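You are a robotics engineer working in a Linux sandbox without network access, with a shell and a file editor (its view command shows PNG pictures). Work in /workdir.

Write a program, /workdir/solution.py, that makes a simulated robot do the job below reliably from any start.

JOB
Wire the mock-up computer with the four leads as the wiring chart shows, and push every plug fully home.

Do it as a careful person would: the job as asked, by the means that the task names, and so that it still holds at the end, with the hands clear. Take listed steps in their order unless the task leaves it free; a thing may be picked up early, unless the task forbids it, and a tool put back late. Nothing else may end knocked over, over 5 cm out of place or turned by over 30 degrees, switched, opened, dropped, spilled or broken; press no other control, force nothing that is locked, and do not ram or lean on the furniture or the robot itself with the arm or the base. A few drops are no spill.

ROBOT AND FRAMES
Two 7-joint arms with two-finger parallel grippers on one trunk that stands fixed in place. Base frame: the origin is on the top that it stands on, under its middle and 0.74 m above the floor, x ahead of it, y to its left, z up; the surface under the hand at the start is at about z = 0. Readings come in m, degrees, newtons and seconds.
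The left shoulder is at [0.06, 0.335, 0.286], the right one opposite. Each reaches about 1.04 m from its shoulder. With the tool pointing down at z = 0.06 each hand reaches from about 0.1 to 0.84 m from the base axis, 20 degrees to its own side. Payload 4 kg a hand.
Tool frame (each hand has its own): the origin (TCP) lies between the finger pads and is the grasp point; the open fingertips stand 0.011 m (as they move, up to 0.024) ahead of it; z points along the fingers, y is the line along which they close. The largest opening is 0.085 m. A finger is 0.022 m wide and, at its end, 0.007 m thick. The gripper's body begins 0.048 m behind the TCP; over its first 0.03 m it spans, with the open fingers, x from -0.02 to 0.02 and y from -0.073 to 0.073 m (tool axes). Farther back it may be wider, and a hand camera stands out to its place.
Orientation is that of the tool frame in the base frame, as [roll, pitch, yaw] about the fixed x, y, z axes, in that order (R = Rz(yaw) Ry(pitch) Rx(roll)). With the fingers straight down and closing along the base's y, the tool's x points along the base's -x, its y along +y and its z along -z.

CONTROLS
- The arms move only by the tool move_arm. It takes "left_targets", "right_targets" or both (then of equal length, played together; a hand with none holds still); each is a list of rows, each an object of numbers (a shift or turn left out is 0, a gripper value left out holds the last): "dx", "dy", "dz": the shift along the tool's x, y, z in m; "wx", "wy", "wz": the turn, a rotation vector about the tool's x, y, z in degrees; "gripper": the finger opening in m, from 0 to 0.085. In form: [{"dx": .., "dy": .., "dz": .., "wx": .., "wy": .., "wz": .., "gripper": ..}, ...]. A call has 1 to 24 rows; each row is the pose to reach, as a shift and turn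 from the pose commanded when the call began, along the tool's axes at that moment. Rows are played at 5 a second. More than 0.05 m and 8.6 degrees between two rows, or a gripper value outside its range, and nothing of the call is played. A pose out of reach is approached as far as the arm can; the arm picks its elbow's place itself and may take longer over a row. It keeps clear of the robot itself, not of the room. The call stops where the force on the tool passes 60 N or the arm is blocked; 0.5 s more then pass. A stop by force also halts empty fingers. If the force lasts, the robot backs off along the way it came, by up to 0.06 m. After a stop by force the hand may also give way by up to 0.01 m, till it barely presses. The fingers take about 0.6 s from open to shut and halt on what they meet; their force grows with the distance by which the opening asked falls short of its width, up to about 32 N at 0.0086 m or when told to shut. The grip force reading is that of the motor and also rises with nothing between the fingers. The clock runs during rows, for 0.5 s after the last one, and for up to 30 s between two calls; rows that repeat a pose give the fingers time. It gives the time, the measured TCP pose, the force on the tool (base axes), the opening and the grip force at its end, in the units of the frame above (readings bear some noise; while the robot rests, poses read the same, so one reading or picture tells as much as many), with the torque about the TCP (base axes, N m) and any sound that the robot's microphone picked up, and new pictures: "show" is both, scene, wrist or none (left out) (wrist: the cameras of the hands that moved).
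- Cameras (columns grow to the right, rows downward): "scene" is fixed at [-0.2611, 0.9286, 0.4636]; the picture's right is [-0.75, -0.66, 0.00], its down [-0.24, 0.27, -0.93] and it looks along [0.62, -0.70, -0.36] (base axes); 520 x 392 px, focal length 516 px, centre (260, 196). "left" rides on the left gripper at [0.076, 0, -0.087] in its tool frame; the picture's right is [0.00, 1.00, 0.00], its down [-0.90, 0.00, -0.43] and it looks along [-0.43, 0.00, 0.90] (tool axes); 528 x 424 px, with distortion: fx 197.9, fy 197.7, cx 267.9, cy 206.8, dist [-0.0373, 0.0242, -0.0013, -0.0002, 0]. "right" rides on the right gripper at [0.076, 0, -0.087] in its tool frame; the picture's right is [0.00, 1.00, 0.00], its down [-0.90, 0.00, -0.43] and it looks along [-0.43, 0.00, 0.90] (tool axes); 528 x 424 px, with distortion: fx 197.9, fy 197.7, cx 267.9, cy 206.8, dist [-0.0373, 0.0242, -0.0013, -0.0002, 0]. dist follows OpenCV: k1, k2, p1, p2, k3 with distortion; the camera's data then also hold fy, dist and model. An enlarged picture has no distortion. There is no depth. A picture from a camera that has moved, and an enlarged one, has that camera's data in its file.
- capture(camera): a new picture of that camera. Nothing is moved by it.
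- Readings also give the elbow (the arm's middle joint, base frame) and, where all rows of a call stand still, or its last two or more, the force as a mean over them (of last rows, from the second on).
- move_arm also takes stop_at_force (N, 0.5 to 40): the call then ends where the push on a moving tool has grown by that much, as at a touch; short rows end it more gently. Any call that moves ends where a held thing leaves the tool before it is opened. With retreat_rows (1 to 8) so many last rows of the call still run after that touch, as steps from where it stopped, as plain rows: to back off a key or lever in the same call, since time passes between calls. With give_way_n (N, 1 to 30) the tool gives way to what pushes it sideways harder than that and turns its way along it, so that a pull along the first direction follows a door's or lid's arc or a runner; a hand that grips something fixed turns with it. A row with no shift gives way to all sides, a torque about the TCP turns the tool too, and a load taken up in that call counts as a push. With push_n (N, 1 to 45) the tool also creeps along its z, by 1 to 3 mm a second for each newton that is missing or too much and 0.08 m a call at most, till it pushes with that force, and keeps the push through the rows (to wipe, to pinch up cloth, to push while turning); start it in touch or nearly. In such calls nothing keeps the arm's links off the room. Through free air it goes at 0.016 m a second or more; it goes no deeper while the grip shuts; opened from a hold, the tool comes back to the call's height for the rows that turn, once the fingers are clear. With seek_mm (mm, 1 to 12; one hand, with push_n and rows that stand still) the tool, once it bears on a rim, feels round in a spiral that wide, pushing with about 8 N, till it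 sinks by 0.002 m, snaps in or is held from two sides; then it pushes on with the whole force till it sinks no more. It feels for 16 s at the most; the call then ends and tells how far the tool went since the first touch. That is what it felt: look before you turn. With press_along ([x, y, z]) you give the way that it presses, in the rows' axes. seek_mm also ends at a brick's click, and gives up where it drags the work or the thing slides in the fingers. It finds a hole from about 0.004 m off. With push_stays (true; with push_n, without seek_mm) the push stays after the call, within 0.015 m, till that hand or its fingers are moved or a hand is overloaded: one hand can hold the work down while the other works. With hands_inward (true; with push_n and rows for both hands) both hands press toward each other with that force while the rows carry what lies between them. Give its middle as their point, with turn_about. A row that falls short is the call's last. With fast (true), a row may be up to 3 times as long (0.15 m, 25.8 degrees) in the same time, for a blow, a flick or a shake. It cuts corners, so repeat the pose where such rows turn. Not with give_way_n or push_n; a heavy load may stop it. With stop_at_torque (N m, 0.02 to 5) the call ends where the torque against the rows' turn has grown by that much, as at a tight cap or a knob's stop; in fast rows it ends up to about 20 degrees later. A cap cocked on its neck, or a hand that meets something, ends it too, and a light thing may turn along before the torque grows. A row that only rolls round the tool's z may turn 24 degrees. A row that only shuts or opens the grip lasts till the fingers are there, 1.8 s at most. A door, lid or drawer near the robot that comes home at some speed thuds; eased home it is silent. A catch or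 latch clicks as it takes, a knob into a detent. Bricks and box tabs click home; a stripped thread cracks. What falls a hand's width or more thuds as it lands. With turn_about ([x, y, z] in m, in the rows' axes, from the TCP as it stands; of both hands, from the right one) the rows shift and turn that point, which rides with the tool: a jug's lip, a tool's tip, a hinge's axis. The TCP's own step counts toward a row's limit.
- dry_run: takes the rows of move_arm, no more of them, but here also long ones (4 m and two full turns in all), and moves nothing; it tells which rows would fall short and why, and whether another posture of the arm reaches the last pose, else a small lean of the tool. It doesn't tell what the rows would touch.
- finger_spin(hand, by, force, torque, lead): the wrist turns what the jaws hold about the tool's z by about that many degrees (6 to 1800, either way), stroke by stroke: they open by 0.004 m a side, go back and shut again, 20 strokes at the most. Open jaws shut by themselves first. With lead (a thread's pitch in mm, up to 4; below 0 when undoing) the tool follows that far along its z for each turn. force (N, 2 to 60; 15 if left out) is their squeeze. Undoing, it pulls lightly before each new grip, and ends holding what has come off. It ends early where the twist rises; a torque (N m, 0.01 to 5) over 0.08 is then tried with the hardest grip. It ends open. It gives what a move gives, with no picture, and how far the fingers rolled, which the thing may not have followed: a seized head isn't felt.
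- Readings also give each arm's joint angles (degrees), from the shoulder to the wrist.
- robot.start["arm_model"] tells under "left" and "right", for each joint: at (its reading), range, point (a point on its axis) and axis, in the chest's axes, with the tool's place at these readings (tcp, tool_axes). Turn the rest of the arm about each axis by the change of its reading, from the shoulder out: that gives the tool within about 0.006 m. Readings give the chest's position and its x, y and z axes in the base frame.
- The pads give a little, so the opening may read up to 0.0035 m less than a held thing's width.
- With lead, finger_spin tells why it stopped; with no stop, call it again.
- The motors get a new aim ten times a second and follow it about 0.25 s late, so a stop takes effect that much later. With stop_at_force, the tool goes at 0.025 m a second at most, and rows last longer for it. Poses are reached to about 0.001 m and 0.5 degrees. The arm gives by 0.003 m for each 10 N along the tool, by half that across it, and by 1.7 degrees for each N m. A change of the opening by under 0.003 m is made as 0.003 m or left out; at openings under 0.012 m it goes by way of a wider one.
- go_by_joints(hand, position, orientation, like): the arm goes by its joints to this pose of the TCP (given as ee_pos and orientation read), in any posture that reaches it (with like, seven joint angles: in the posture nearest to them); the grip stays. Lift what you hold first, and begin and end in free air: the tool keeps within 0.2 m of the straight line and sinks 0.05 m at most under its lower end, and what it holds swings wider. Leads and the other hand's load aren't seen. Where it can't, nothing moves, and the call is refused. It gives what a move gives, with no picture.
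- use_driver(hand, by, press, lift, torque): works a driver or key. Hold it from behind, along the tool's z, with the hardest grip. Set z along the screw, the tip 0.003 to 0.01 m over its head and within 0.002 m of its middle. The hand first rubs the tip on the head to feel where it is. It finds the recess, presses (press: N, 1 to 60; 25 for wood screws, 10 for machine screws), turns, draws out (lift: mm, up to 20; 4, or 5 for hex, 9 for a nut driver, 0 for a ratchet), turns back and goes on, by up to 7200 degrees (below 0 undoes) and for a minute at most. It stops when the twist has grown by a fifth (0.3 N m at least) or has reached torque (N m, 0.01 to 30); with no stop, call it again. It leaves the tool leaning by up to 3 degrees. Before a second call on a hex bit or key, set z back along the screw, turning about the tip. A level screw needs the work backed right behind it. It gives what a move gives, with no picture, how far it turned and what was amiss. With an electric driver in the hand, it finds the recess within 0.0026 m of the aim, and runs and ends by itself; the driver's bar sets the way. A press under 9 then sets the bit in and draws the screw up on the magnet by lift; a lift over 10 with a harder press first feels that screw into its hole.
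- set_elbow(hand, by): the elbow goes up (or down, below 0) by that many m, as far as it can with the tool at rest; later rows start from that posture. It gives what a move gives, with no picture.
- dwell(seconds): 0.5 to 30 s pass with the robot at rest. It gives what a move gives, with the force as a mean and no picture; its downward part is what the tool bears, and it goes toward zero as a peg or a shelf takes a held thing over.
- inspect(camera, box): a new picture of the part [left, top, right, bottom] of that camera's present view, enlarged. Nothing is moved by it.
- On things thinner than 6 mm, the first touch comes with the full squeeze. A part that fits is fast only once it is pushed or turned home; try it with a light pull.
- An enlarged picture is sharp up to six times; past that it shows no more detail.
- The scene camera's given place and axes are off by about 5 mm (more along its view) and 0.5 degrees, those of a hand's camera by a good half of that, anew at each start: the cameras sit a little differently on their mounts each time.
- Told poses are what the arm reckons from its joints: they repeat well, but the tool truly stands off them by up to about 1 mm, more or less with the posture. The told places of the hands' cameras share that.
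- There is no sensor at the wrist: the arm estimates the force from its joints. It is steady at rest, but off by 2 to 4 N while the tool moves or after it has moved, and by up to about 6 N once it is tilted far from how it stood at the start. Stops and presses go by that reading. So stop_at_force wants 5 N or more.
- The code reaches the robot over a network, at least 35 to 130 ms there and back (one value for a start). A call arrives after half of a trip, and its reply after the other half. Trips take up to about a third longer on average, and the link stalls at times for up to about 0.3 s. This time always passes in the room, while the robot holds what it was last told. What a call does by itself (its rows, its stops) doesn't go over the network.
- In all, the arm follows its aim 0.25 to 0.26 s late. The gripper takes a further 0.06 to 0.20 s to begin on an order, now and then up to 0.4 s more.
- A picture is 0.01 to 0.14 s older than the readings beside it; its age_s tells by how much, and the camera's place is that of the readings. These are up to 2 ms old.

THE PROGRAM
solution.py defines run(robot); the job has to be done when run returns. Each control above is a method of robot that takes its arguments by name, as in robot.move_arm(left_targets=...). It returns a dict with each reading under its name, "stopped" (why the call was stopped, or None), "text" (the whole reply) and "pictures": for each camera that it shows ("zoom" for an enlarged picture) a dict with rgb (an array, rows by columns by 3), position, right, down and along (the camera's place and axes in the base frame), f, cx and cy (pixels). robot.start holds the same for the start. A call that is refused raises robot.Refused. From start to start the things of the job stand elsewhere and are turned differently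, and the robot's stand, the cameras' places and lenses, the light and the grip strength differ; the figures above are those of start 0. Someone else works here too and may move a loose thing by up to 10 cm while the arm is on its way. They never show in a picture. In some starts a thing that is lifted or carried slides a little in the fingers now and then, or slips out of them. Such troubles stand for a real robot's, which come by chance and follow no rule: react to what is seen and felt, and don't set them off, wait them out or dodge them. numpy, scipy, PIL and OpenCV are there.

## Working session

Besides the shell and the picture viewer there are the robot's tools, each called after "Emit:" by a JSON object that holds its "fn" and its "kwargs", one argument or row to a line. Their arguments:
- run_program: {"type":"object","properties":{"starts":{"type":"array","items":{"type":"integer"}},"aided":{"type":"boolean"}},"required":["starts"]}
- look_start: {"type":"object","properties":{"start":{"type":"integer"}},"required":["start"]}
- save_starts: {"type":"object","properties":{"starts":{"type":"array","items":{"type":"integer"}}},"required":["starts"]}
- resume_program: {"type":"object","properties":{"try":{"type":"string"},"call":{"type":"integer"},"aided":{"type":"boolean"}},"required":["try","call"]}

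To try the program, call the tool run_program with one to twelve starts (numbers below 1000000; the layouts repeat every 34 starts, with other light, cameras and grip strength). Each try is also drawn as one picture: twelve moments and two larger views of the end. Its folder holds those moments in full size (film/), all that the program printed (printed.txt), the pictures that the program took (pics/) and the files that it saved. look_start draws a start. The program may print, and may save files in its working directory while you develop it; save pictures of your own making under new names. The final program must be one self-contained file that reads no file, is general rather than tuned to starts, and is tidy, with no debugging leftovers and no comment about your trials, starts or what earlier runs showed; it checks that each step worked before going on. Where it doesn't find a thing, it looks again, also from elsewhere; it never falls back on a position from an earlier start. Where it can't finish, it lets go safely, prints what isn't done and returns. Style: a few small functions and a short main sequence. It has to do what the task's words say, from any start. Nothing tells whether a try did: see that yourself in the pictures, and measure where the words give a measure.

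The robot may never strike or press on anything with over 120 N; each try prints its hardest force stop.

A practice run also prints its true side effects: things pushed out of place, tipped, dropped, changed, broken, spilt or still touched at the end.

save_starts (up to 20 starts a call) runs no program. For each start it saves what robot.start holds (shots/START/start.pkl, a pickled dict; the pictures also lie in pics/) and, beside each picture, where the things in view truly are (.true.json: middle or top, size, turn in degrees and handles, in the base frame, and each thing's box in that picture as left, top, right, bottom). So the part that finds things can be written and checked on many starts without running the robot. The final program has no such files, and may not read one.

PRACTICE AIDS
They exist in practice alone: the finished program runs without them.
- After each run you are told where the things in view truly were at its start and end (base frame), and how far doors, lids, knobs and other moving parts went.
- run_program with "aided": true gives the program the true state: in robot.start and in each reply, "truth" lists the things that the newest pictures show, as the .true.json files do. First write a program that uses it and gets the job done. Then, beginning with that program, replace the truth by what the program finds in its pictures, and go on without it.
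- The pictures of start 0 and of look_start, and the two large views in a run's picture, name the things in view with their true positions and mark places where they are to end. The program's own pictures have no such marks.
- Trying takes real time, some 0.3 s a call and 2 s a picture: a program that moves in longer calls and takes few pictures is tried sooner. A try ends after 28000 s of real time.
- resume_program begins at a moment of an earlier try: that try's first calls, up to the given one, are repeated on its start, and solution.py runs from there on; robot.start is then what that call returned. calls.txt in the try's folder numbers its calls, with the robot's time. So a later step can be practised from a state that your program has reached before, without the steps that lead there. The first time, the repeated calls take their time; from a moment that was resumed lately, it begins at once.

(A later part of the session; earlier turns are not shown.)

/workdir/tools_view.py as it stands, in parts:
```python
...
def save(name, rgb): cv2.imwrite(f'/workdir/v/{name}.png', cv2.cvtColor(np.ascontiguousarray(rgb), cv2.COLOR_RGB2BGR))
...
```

Emit:
{"fn": "run_program", "kwargs": {
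  "starts": [35513,36772,38031,39290,40549,41808,43067,44331,45590,46849,48108,49367],
  "aided": false
}}

```text
start 35513: the program ran to its end; ended at 628 s after 387 calls; force stops 0; side effects: none; picture: runs/028_start35513/film.png
truly, at the start (base frame, m): yellow video lead middle [0.167, 0.182, 0.003]; yellow video plug middle [0.261, 0.233, 0.006], turned -79.0 degrees; yellow video plug middle [0.273, 0.17, 0.006], turned -79.0 degrees; red power lead middle [0.261, 0.064, 0.003]; red power plug middle [0.347, 0.101, 0.006], turned -69.0 degrees; red power plug middle [0.37, 0.042, 0.006], turned -69.0 degrees; green audio lead middle [0.185, 0.016, 0.003]; green audio plug middle [0.294, 0.016, 0.006], turned -107.0 degrees; green audio plug middle [0.275, -0.045, 0.006], turned -107.0 degrees; blue usb lead middle [0.252, -0.231, 0.003]; blue usb plug middle [0.328, -0.157, 0.005], turned -63.0 degrees; blue usb plug middle [0.357, -0.214, 0.005], turned -63.0 degrees; wiring chart middle [0.598, 0.035, 0.255], turned -90.0 degrees
truly, at the end (base frame, m): yellow video lead middle [0.316, -0.027, 0.018]; yellow video plug middle [0.405, 0.067, 0.034], turned -90.0 degrees; yellow video plug middle [0.405, -0.121, 0.034], turned -90.0 degrees; red power lead middle [0.312, 0.228, 0.017]; red power plug middle [0.405, 0.28, 0.034], turned -90.0 degrees; red power plug middle [0.405, 0.143, 0.034], turned -90.0 degrees; green audio lead middle [0.325, -0.125, 0.017]; green audio plug middle [0.407, -0.009, 0.034], turned -90.0 degrees; green audio plug middle [0.407, -0.241, 0.034], turned -90.0 degrees; blue usb lead middle [0.308, 0.163, 0.017]; blue usb plug middle [0.405, 0.213, 0.034], turned -90.0 degrees; blue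 usb plug middle [0.405, 0.105, 0.034], turned -90.0 degrees; wiring chart middle [0.598, 0.035, 0.255], turned -90.0 degrees; keypad case middle [0.305, -0.52, 0.027], turned -90.0 degrees; yellow key switch middle [0.255, -0.399, 0.019], turned -90.0 degrees; teal kit board middle [0.305, -0.52, 0.008], turned -90.0 degrees
All eight plugs are home.

start 36772: the program ran to its end; ended at 533 s after 359 calls; force stops 0; side effects: none; picture: runs/028_start36772/film.png
truly, at the start (base frame, m): yellow video lead middle [0.22, 0.286, 0.003]; yellow video plug middle [0.326, 0.275, 0.006], turned -113.0 degrees; yellow video plug middle [0.301, 0.216, 0.006], turned -113.0 degrees; red power lead middle [0.228, 0.081, 0.003]; red power plug middle [0.312, 0.147, 0.006], turned -69.0 degrees; red power plug middle [0.335, 0.087, 0.006], turned -69.0 degrees; green audio lead middle [0.261, -0.021, 0.003]; green audio plug middle [0.369, -0.026, 0.006], turned -110.0 degrees; green audio plug middle [0.348, -0.086, 0.006], turned -110.0 degrees; blue usb lead middle [0.153, -0.107, 0.003]; blue usb plug middle [0.259, -0.107, 0.005], turned -107.0 degrees; blue usb plug middle [0.24, -0.168, 0.005], turned -107.0 degrees; wiring chart middle [0.598, 0.035, 0.255], turned -90.0 degrees; green key switch middle [0.255, -0.318, 0.019], turned -90.0 degrees; yellow keycap middle [0.36, -0.34, 0.016], turned -90.0 degrees
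truly, at the end (base frame, m): yellow video lead middle [0.316, -0.027, 0.018]; yellow video plug middle [0.405, 0.067, 0.034], turned -90.0 degrees; yellow video plug middle [0.405, -0.121, 0.034], turned -90.0 degrees; red power lead middle [0.309, 0.212, 0.018]; red power plug middle [0.405, 0.28, 0.034], turned -90.0 degrees; red power plug middle [0.405, 0.143, 0.034], turned -90.0 degrees; green audio lead middle [0.325, -0.125, 0.017]; green audio plug middle [0.407, -0.009, 0.034], turned -90.0 degrees; green audio plug middle [0.407, -0.241, 0.034], turned -90.0 degrees; blue usb lead middle [0.307, 0.161, 0.019]; blue usb plug middle [0.405, 0.213, 0.034], turned -90.0 degrees; blue usb plug middle [0.405, 0.105, 0.034], turned -90.0 degrees; wiring chart middle [0.598, 0.035, 0.255], turned -90.0 degrees; keypad case middle [0.305, -0.52, 0.027], turned -90.0 degrees; yellow key switch middle [0.255, -0.399, 0.019], turned -90.0 degrees; teal kit board middle [0.305, -0.52, 0.008], turned -90.0 degrees
All eight plugs are home.

start 38031: the program ran to its end; ended at 549 s after 356 calls; force stops 0; side effects: none; picture: runs/028_start38031/film.png
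truly, at the start (base frame, m): yellow video lead middle [0.237, 0.31, 0.003]; yellow video plug middle [0.342, 0.289, 0.006], turned -119.0 degrees; yellow video plug middle [0.311, 0.233, 0.006], turned -119.0 degrees; red power lead middle [0.25, 0.085, 0.003]; red power plug middle [0.32, 0.165, 0.006], turned -59.0 degrees; red power plug middle [0.353, 0.111, 0.006], turned -59.0 degrees; green audio lead middle [0.242, -0.028, 0.008]; green audio plug middle [0.353, -0.014, 0.006], turned -109.0 degrees; green audio plug middle [0.333, -0.074, 0.006], turned -109.0 degrees; blue usb lead middle [0.146, -0.086, 0.004]; blue usb plug middle [0.242, -0.04, 0.006], turned -82.0 degrees; blue usb plug middle [0.251, -0.103, 0.005], turned -82.0 degrees; wiring chart middle [0.598, 0.045, 0.255], turned -90.0 degrees; yellow keycap middle [0.36, -0.34, 0.016], turned -90.0 degrees; red keycap middle [0.31, -0.34, 0.016], turned -90.0 degrees; green key switch middle [0.255, -0.318, 0.019], turned -90.0 degrees
truly, at the end (base frame, m): yellow video lead middle [0.315, -0.028, 0.017]; yellow video plug middle [0.405, 0.067, 0.034], turned -90.0 degrees; yellow video plug middle [0.405, -0.121, 0.034], turned -90.0 degrees; red power lead middle [0.309, 0.212, 0.017]; red power plug middle [0.405, 0.28, 0.034], turned -90.0 degrees; red power plug middle [0.405, 0.143, 0.034], turned -90.0 degrees; green audio lead middle [0.328, -0.127, 0.021]; green audio plug middle [0.407, -0.009, 0.034], turned -90.0 degrees; green audio plug middle [0.407, -0.241, 0.034], turned -91.0 degrees; blue usb lead middle [0.307, 0.162, 0.015]; blue usb plug middle [0.405, 0.213, 0.034], turned -90.0 degrees; blue usb plug middle [0.405, 0.105, 0.033], turned -90.0 degrees; wiring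 chart middle [0.598, 0.045, 0.255], turned -90.0 degrees; keypad case middle [0.305, -0.52, 0.027], turned -90.0 degrees; yellow key switch middle [0.255, -0.399, 0.019], turned -90.0 degrees; teal kit board middle [0.305, -0.52, 0.008], turned -90.0 degrees
All eight plugs are home.

start 39290: the program ran to its end; ended at 574 s after 379 calls; force stops 0; side effects: none; picture: runs/028_start39290/film.png
truly, at the start (base frame, m): yellow video lead middle [0.256, 0.266, 0.003]; yellow video plug middle [0.36, 0.288, 0.006], turned -96.0 degrees; yellow video plug middle [0.354, 0.224, 0.006], turned -96.0 degrees; red power lead middle [0.202, 0.135, 0.003]; red power plug middle [0.307, 0.117, 0.006], turned -117.0 degrees; red power plug middle [0.277, 0.06, 0.006], turned -117.0 degrees; green audio lead middle [0.217, -0.073, 0.003]; green audio plug middle [0.309, -0.014, 0.006], turned -74.0 degrees; green audio plug middle [0.326, -0.076, 0.006], turned -74.0 degrees; blue usb lead middle [0.212, -0.187, 0.003]; blue usb plug middle [0.31, -0.144, 0.005], turned -84.0 degrees; blue usb plug middle [0.317, -0.208, 0.005], turned -84.0 degrees; wiring chart middle [0.598, 0.035, 0.255], turned -90.0 degrees; yellow keycap middle [0.36, -0.34, 0.016], turned -90.0 degrees; red keycap middle [0.31, -0.34, 0.016], turned -90.0 degrees; green key switch middle [0.255, -0.318, 0.019], turned -90.0 degrees
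truly, at the end (base frame, m): yellow video lead middle [0.315, -0.027, 0.017]; yellow video plug middle [0.405, 0.067, 0.034], turned -90.0 degrees; yellow video plug middle [0.405, -0.121, 0.034], turned -90.0 degrees; red power lead middle [0.309, 0.212, 0.019]; red power plug middle [0.405, 0.28, 0.034], turned -90.0 degrees; red power plug middle [0.405, 0.143, 0.034], turned -90.0 degrees; green audio lead middle [0.325, -0.125, 0.017]; green audio plug middle [0.407, -0.009, 0.034], turned -90.0 degrees; green audio plug middle [0.407, -0.241, 0.034], turned -91.0 degrees; blue usb lead middle [0.307, 0.161, 0.019]; blue usb plug middle [0.405, 0.213, 0.034], turned -90.0 degrees; blue usb plug middle [0.405, 0.105, 0.034], turned -90.0 degrees; wiring chart middle [0.598, 0.035, 0.255], turned -90.0 degrees; keypad case middle [0.305, -0.52, 0.027], turned -90.0 degrees; yellow key switch middle [0.255, -0.399, 0.019], turned -90.0 degrees; teal kit board middle [0.305, -0.52, 0.008], turned -90.0 degrees
All eight plugs are home.

start 40549: the program ran to its end; ended at 567 s after 363 calls; force stops 0; side effects: none; picture: runs/028_start40549/film.png
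truly, at the start (base frame, m): yellow video lead middle [0.263, 0.554, 0.003]; yellow video plug middle [0.368, 0.536, 0.006], turned -117.0 degrees; yellow video plug middle [0.338, 0.479, 0.006], turned -117.0 degrees; red power lead middle [0.244, 0.398, 0.003]; red power plug middle [0.35, 0.412, 0.006], turned -100.0 degrees; red power plug middle [0.339, 0.349, 0.006], turned -100.0 degrees; green audio lead middle [0.194, 0.311, 0.003]; green audio plug middle [0.296, 0.273, 0.006], turned -128.0 degrees; green audio plug middle [0.257, 0.223, 0.006], turned -127.0 degrees; blue usb lead middle [0.229, 0.175, 0.003]; blue usb plug middle [0.331, 0.207, 0.005], turned -90.0 degrees; blue usb plug middle [0.331, 0.143, 0.005], turned -90.0 degrees; yellow keycap middle [0.36, -0.09, 0.016], turned -90.0 degrees; red keycap middle [0.31, -0.09, 0.016], turned -90.0 degrees; green key switch middle [0.255, -0.068, 0.019], turned -90.0 degrees; green keycap middle [0.36, -0.14, 0.016], turned -90.0 degrees
truly, at the end (base frame, m): yellow video lead middle [0.316, 0.224, 0.017]; yellow video plug middle [0.405, 0.317, 0.034], turned -90.0 degrees; yellow video plug middle [0.405, 0.129, 0.034], turned -90.0 degrees; red power lead middle [0.309, 0.462, 0.017]; red power plug middle [0.405, 0.53, 0.034], turned -90.0 degrees; red power plug middle [0.405, 0.393, 0.034], turned -90.0 degrees; green audio lead middle [0.326, 0.126, 0.017]; green audio plug middle [0.408, 0.241, 0.034], turned -90.0 degrees; green audio plug middle [0.407, 0.009, 0.034], turned -90.0 degrees; blue usb lead middle [0.308, 0.407, 0.016]; blue usb plug middle [0.405, 0.463, 0.034], turned -90.0 degrees; blue usb plug middle [0.405, 0.355, 0.034], turned -90.0 degrees; wiring chart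 middle [0.598, 0.285, 0.255], turned -90.0 degrees
All eight plugs are home.

start 41808: the program ran to its end; ended at 557 s after 363 calls; force stops 0; side effects: none; picture: runs/028_start41808/film.png
truly, at the start (base frame, m): yellow video lead middle [0.213, 0.191, 0.006]; yellow video plug middle [0.273, 0.278, 0.006], turned -55.0 degrees; yellow video plug middle [0.315, 0.228, 0.006], turned -53.0 degrees; red power lead middle [0.23, 0.174, 0.003]; red power plug middle [0.332, 0.143, 0.006], turned -125.0 degrees; red power plug middle [0.296, 0.09, 0.006], turned -123.0 degrees; green audio lead middle [0.205, 0.006, 0.003]; green audio plug middle [0.311, 0.033, 0.006], turned -93.0 degrees; green audio plug middle [0.308, -0.031, 0.006], turned -93.0 degrees; blue usb lead middle [0.251, -0.175, 0.003]; blue usb plug middle [0.338, -0.114, 0.005], turned -72.0 degrees; blue usb plug middle [0.358, -0.175, 0.005], turned -72.0 degrees; wiring chart middle [0.598, 0.035, 0.255], turned -90.0 degrees; yellow keycap middle [0.36, -0.34, 0.016], turned -90.0 degrees; red keycap middle [0.31, -0.34, 0.016], turned -90.0 degrees; green key switch middle [0.255, -0.318, 0.019], turned -90.0 degrees
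truly, at the end (base frame, m): yellow video lead middle [0.315, -0.027, 0.017]; yellow video plug middle [0.404, 0.067, 0.034], turned -90.0 degrees; yellow video plug middle [0.404, -0.121, 0.034], turned -90.0 degrees; red power lead middle [0.308, 0.212, 0.017]; red power plug middle [0.405, 0.28, 0.034], turned -90.0 degrees; red power plug middle [0.405, 0.143, 0.034], turned -90.0 degrees; green audio lead middle [0.326, -0.124, 0.017]; green audio plug middle [0.407, -0.009, 0.034], turned -90.0 degrees; green audio plug middle [0.407, -0.241, 0.034], turned -90.0 degrees; blue usb lead middle [0.307, 0.162, 0.015]; blue usb plug middle [0.405, 0.213, 0.034], turned -90.0 degrees; blue usb plug middle [0.405, 0.105, 0.033], turned -90.0 degrees; wiring chart middle [0.598, 0.035, 0.255], turned -90.0 degrees; keypad case middle [0.305, -0.52, 0.027], turned -90.0 degrees; yellow key switch middle [0.255, -0.399, 0.019], turned -90.0 degrees; teal kit board middle [0.305, -0.52, 0.008], turned -90.0 degrees
All eight plugs are home.

start 43067: the program ran to its end; ended at 714 s after 419 calls; force stops 0; side effects: none; picture: runs/028_start43067/film.png
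truly, at the start (base frame, m): yellow video lead middle [0.25, 0.216, 0.003]; yellow video plug middle [0.329, 0.287, 0.006], turned -66.0 degrees; yellow video plug middle [0.355, 0.229, 0.006], turned -66.0 degrees; red power lead middle [0.244, 0.051, 0.005]; red power plug middle [0.353, 0.095, 0.006], turned -81.0 degrees; red power plug middle [0.338, 0.017, 0.006], turned -85.0 degrees; green audio lead middle [0.181, 0.043, 0.003]; green audio plug middle [0.275, 0.096, 0.006], turned -79.0 degrees; green audio plug middle [0.29, 0.035, 0.006], turned -79.0 degrees; blue usb lead middle [0.154, -0.135, 0.003]; blue usb plug middle [0.256, -0.107, 0.005], turned -92.0 degrees; blue usb plug middle [0.254, -0.171, 0.005], turned -92.0 degrees; wiring chart middle [0.598, 0.035, 0.255], turned -90.0 degrees; yellow keycap middle [0.36, -0.34, 0.016], turned -90.0 degrees; red keycap middle [0.31, -0.34, 0.016], turned -90.0 degrees; green key switch middle [0.255, -0.318, 0.019], turned -90.0 degrees
truly, at the end (base frame, m): yellow video lead middle [0.315, -0.027, 0.017]; yellow video plug middle [0.405, 0.067, 0.034], turned -90.0 degrees; yellow video plug middle [0.405, -0.121, 0.034], turned -90.0 degrees; red power lead middle [0.323, 0.211, 0.02]; red power plug middle [0.405, 0.28, 0.034], turned 90.0 degrees; red power plug middle [0.405, 0.143, 0.034], turned 90.0 degrees; green audio lead middle [0.326, -0.125, 0.016]; green audio plug middle [0.407, -0.009, 0.034], turned -90.0 degrees; green audio plug middle [0.407, -0.241, 0.034], turned -91.0 degrees; blue usb lead middle [0.307, 0.161, 0.019]; blue usb plug middle [0.405, 0.213, 0.035], turned -90.0 degrees; blue usb plug middle [0.405, 0.105, 0.034], turned -90.0 degrees; wiring chart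 middle [0.598, 0.035, 0.255], turned -90.0 degrees; keypad case middle [0.305, -0.52, 0.027], turned -90.0 degrees; yellow key switch middle [0.255, -0.399, 0.019], turned -90.0 degrees; teal kit board middle [0.305, -0.52, 0.008], turned -90.0 degrees
All eight plugs are home.

start 44331: the program ran to its end; ended at 536 s after 358 calls; force stops 0; side effects: none; picture: runs/028_start44331/film.png
truly, at the start (base frame, m): yellow video lead middle [0.219, 0.287, 0.003]; yellow video plug middle [0.324, 0.27, 0.006], turned -117.0 degrees; yellow video plug middle [0.295, 0.212, 0.006], turned -117.0 degrees; red power lead middle [0.231, 0.152, 0.003]; red power plug middle [0.337, 0.164, 0.006], turned -101.0 degrees; red power plug middle [0.325, 0.101, 0.006], turned -101.0 degrees; green audio lead middle [0.26, -0.047, 0.003]; green audio plug middle [0.359, 0.0, 0.006], turned -82.0 degrees; green audio plug middle [0.368, -0.064, 0.006], turned -82.0 degrees; blue usb lead middle [0.192, -0.183, 0.003]; blue usb plug middle [0.283, -0.127, 0.005], turned -76.0 degrees; blue usb plug middle [0.299, -0.189, 0.005], turned -76.0 degrees; wiring chart middle [0.594, 0.04, 0.255], turned -90.0 degrees; green key switch middle [0.255, -0.318, 0.019], turned -90.0 degrees; yellow keycap middle [0.36, -0.34, 0.016], turned -90.0 degrees; red keycap middle [0.31, -0.34, 0.016], turned -90.0 degrees
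truly, at the end (base frame, m): yellow video lead middle [0.315, -0.028, 0.017]; yellow video plug middle [0.404, 0.067, 0.033], turned -90.0 degrees; yellow video plug middle [0.405, -0.121, 0.034], turned -90.0 degrees; red power lead middle [0.308, 0.212, 0.017]; red power plug middle [0.405, 0.28, 0.034], turned -90.0 degrees; red power plug middle [0.405, 0.143, 0.033], turned -90.0 degrees; green audio lead middle [0.325, -0.124, 0.017]; green audio plug middle [0.407, -0.009, 0.034], turned -90.0 degrees; green audio plug middle [0.407, -0.241, 0.034], turned -90.0 degrees; blue usb lead middle [0.307, 0.161, 0.019]; blue usb plug middle [0.405, 0.213, 0.034], turned -90.0 degrees; blue usb plug middle [0.405, 0.105, 0.034], turned -90.0 degrees; wiring chart middle [0.594, 0.04, 0.255], turned -90.0 degrees; keypad case middle [0.305, -0.52, 0.027], turned -90.0 degrees; yellow key switch middle [0.255, -0.399, 0.019], turned -90.0 degrees; teal kit board middle [0.305, -0.52, 0.008], turned -90.0 degrees
All eight plugs are home.

start 45590: the program ran to its end; ended at 575 s after 384 calls; force stops 0; side effects: none; picture: runs/028_start45590/film.png
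truly, at the start (base frame, m): yellow video lead middle [0.203, 0.236, 0.003]; yellow video plug middle [0.309, 0.251, 0.006], turned -99.0 degrees; yellow video plug middle [0.298, 0.188, 0.006], turned -99.0 degrees; red power lead middle [0.251, 0.081, 0.003]; red power plug middle [0.348, 0.125, 0.006], turned -83.0 degrees; red power plug middle [0.355, 0.061, 0.006], turned -83.0 degrees; green audio lead middle [0.219, -0.056, 0.004]; green audio plug middle [0.297, 0.019, 0.006], turned -61.0 degrees; green audio plug middle [0.327, -0.037, 0.006], turned -66.0 degrees; blue usb lead middle [0.262, -0.114, 0.004]; blue usb plug middle [0.37, -0.116, 0.005], turned -105.0 degrees; blue usb plug middle [0.348, -0.175, 0.005], turned -108.0 degrees; wiring chart middle [0.598, 0.035, 0.255], turned -90.0 degrees; green key switch middle [0.255, -0.318, 0.019], turned -90.0 degrees; yellow keycap middle [0.36, -0.34, 0.016], turned -90.0 degrees; red keycap middle [0.31, -0.34, 0.016], turned -90.0 degrees
truly, at the end (base frame, m): yellow video lead middle [0.315, -0.027, 0.017]; yellow video plug middle [0.404, 0.067, 0.034], turned -89.0 degrees; yellow video plug middle [0.405, -0.121, 0.034], turned -90.0 degrees; red power lead middle [0.309, 0.212, 0.018]; red power plug middle [0.405, 0.28, 0.034], turned -90.0 degrees; red power plug middle [0.405, 0.143, 0.034], turned -90.0 degrees; green audio lead middle [0.326, -0.125, 0.018]; green audio plug middle [0.407, -0.009, 0.034], turned -90.0 degrees; green audio plug middle [0.407, -0.241, 0.034], turned -90.0 degrees; blue usb lead middle [0.308, 0.162, 0.016]; blue usb plug middle [0.405, 0.213, 0.034], turned -90.0 degrees; blue usb plug middle [0.405, 0.105, 0.034], turned -90.0 degrees; wiring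 chart middle [0.598, 0.035, 0.255], turned -90.0 degrees; keypad case middle [0.305, -0.52, 0.027], turned -90.0 degrees; yellow key switch middle [0.255, -0.399, 0.019], turned -90.0 degrees; teal kit board middle [0.305, -0.52, 0.008], turned -90.0 degrees
All eight plugs are home.

start 46849: the program ran to its end; ended at 607 s after 382 calls; force stops 0; side effects: none; picture: runs/028_start46849/film.png
truly, at the start (base frame, m): yellow video lead middle [0.207, 0.214, 0.003]; yellow video plug middle [0.305, 0.255, 0.006], turned -85.0 degrees; yellow video plug middle [0.311, 0.192, 0.006], turned -85.0 degrees; red power lead middle [0.245, 0.091, 0.003]; red power plug middle [0.336, 0.147, 0.006], turned -76.0 degrees; red power plug middle [0.352, 0.085, 0.006], turned -76.0 degrees; green audio lead middle [0.2, -0.034, 0.003]; green audio plug middle [0.296, 0.013, 0.006], turned -79.0 degrees; green audio plug middle [0.309, -0.044, 0.006], turned -81.0 degrees; blue usb lead middle [0.265, -0.145, 0.003]; blue usb plug middle [0.371, -0.156, 0.005], turned -112.0 degrees; blue usb plug middle [0.347, -0.215, 0.005], turned -113.0 degrees; wiring chart middle [0.598, 0.035, 0.255], turned -90.0 degrees; yellow keycap middle [0.36, -0.34, 0.016], turned -90.0 degrees; red keycap middle [0.31, -0.34, 0.016], turned -90.0 degrees; green key switch middle [0.255, -0.318, 0.019], turned -90.0 degrees
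truly, at the end (base frame, m): yellow video lead middle [0.315, -0.028, 0.017]; yellow video plug middle [0.405, 0.067, 0.034], turned -90.0 degrees; yellow video plug middle [0.405, -0.121, 0.034], turned -90.0 degrees; red power lead middle [0.309, 0.211, 0.018]; red power plug middle [0.405, 0.28, 0.034], turned -89.0 degrees; red power plug middle [0.405, 0.143, 0.034], turned -90.0 degrees; green audio lead middle [0.326, -0.126, 0.016]; green audio plug middle [0.407, -0.009, 0.034], turned -90.0 degrees; green audio plug middle [0.407, -0.241, 0.034], turned -90.0 degrees; blue usb lead middle [0.307, 0.161, 0.017]; blue usb plug middle [0.405, 0.213, 0.034], turned -89.0 degrees; blue usb plug middle [0.405, 0.105, 0.034], turned -90.0 degrees; wiring chart middle [0.598, 0.035, 0.255], turned -90.0 degrees; keypad case middle [0.305, -0.52, 0.027], turned -90.0 degrees; yellow key switch middle [0.255, -0.399, 0.019], turned -90.0 degrees; teal kit board middle [0.305, -0.52, 0.008], turned -90.0 degrees
All eight plugs are home.

start 48108: the program ran to its end; ended at 588 s after 381 calls; force stops 0; side effects: none; picture: runs/028_start48108/film.png
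truly, at the start (base frame, m): yellow video lead middle [0.235, 0.496, 0.003]; yellow video plug middle [0.342, 0.492, 0.006], turned -110.0 degrees; yellow video plug middle [0.32, 0.431, 0.006], turned -110.0 degrees; red power lead middle [0.25, 0.307, 0.003]; red power plug middle [0.339, 0.366, 0.006], turned -74.0 degrees; red power plug middle [0.356, 0.304, 0.006], turned -74.0 degrees; green audio lead middle [0.208, 0.227, 0.003]; green audio plug middle [0.317, 0.234, 0.006], turned -103.0 degrees; green audio plug middle [0.303, 0.172, 0.006], turned -103.0 degrees; blue usb lead middle [0.226, 0.081, 0.003]; blue usb plug middle [0.328, 0.111, 0.005], turned -91.0 degrees; blue usb plug middle [0.327, 0.047, 0.005], turned -91.0 degrees; yellow keycap middle [0.36, -0.09, 0.016], turned -90.0 degrees; red keycap middle [0.31, -0.09, 0.016], turned -90.0 degrees; green key switch middle [0.255, -0.068, 0.019], turned -90.0 degrees; red key switch middle [0.255, -0.095, 0.019], turned -90.0 degrees
truly, at the end (base frame, m): yellow video lead middle [0.315, 0.223, 0.017]; yellow video plug middle [0.405, 0.317, 0.034], turned -90.0 degrees; yellow video plug middle [0.404, 0.129, 0.034], turned -90.0 degrees; red power lead middle [0.309, 0.462, 0.017]; red power plug middle [0.405, 0.53, 0.034], turned -90.0 degrees; red power plug middle [0.405, 0.393, 0.034], turned -90.0 degrees; green audio lead middle [0.326, 0.125, 0.016]; green audio plug middle [0.407, 0.241, 0.034], turned -90.0 degrees; green audio plug middle [0.407, 0.009, 0.034], turned -90.0 degrees; blue usb lead middle [0.307, 0.408, 0.017]; blue usb plug middle [0.405, 0.463, 0.034], turned -90.0 degrees; blue usb plug middle [0.405, 0.355, 0.034], turned -90.0 degrees; wiring chart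 middle [0.598, 0.285, 0.255], turned -90.0 degrees
All eight plugs are home.

start 49367: the program ran to its end; ended at 708 s after 419 calls; force stops 0; side effects: none; picture: runs/028_start49367/film.png
truly, at the start (base frame, m): yellow video lead middle [0.261, 0.186, 0.003]; yellow video plug middle [0.352, 0.241, 0.006], turned -76.0 degrees; yellow video plug middle [0.367, 0.179, 0.006], turned -76.0 degrees; red power lead middle [0.202, 0.043, 0.003]; red power plug middle [0.28, 0.116, 0.006], turned -63.0 degrees; red power plug middle [0.308, 0.059, 0.006], turned -66.0 degrees; green audio lead middle [0.258, 0.022, 0.004]; green audio plug middle [0.363, -0.006, 0.006], turned -122.0 degrees; green audio plug middle [0.329, -0.06, 0.006], turned -122.0 degrees; blue usb lead middle [0.197, -0.203, 0.003]; blue usb plug middle [0.279, -0.135, 0.005], turned -68.0 degrees; blue usb plug middle [0.304, -0.194, 0.005], turned -68.0 degrees; wiring chart middle [0.601, 0.025, 0.255], turned -90.0 degrees; green key switch middle [0.255, -0.318, 0.019], turned -90.0 degrees; yellow keycap middle [0.36, -0.34, 0.016], turned -90.0 degrees; red keycap middle [0.31, -0.34, 0.016], turned -90.0 degrees
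truly, at the end (base frame, m): yellow video lead middle [0.314, -0.028, 0.022]; yellow video plug middle [0.405, 0.067, 0.035], turned -89.0 degrees; yellow video plug middle [0.405, -0.121, 0.034], turned -90.0 degrees; red power lead middle [0.309, 0.213, 0.016]; red power plug middle [0.405, 0.28, 0.034], turned -90.0 degrees; red power plug middle [0.405, 0.143, 0.034], turned -90.0 degrees; green audio lead middle [0.326, -0.124, 0.017]; green audio plug middle [0.407, -0.009, 0.034], turned -90.0 degrees; green audio plug middle [0.407, -0.241, 0.034], turned -90.0 degrees; blue usb lead middle [0.307, 0.161, 0.018]; blue usb plug middle [0.405, 0.213, 0.034], turned -90.0 degrees; blue usb plug middle [0.405, 0.105, 0.034], turned -90.0 degrees; wiring chart middle [0.601, 0.025, 0.255], turned -90.0 degrees; keypad case middle [0.305, -0.52, 0.027], turned -90.0 degrees; yellow key switch middle [0.255, -0.399, 0.019], turned -90.0 degrees; teal kit board middle [0.305, -0.52, 0.008], turned -90.0 degrees
Trying again: something is in the way of the fingers.
All eight plugs are home.
```

```bash
cd /workdir && python - <<'E'
from PIL import Image
import glob
rows=[]
for r in ('027_start22921','028_start43067','028_start49367'):
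    fs=sorted(glob.glob(f'runs/{r}/pics/*_zoom.png'))[-8:]
    rows.append([Image.open(f).convert('RGB').resize((330,265)) for f in fs])
W=Image.new('RGB',(330*4,265*6))
for i,row in enumerate(rows):
    for j,im in enumerate(row):
        W.paste(im,(330*(j%4),265*(2*i+j//4)))
W.save('v/endcheck_028.png')
E
ls runs/028_start49367/pics | grep png | wc -l; grep -n -i -E "stop|snap" runs/028_start49367/calls.txt | head
```

```text
106
```

View /workdir/v/endcheck_028.png

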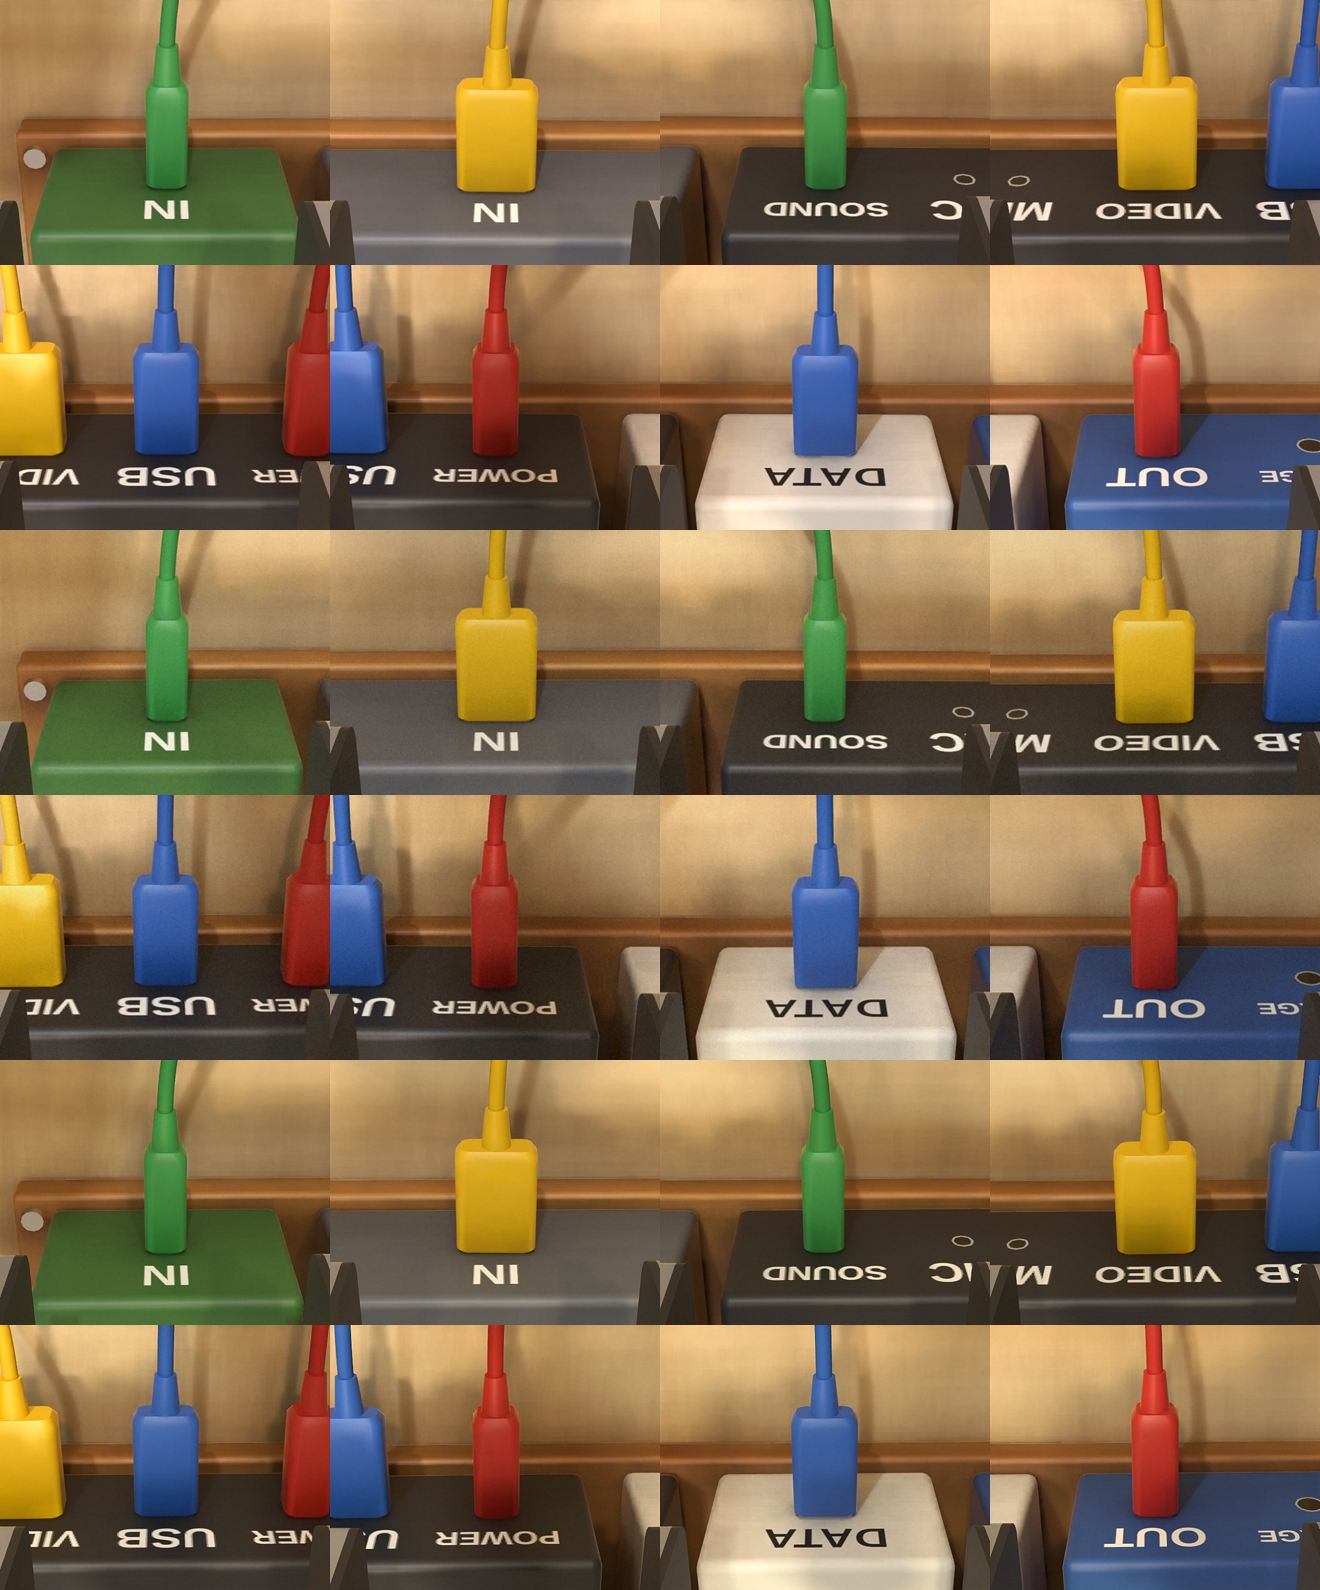

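View /workdir/runs/028_start49367/film.png

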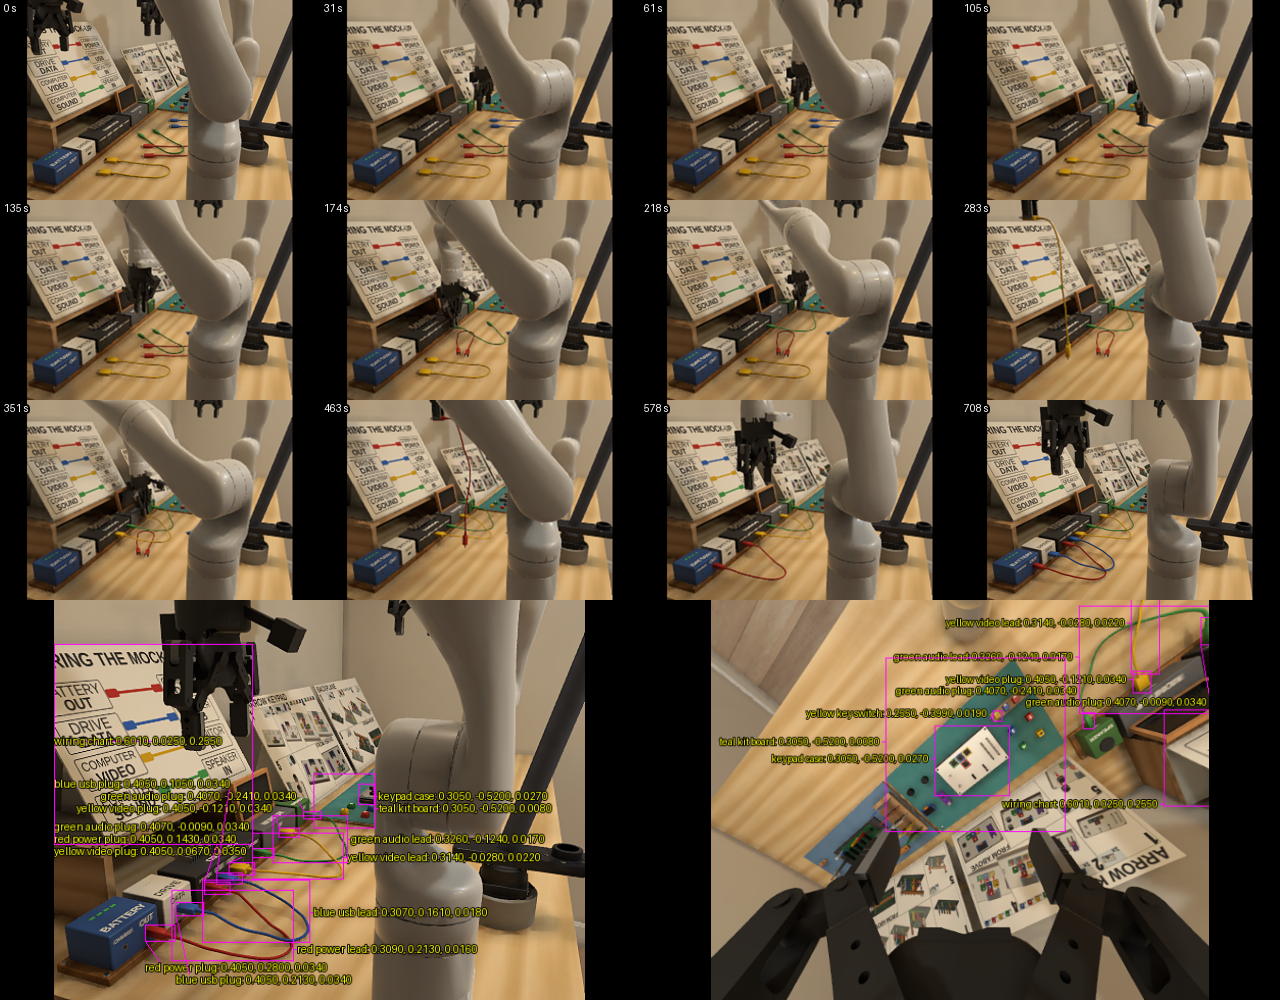

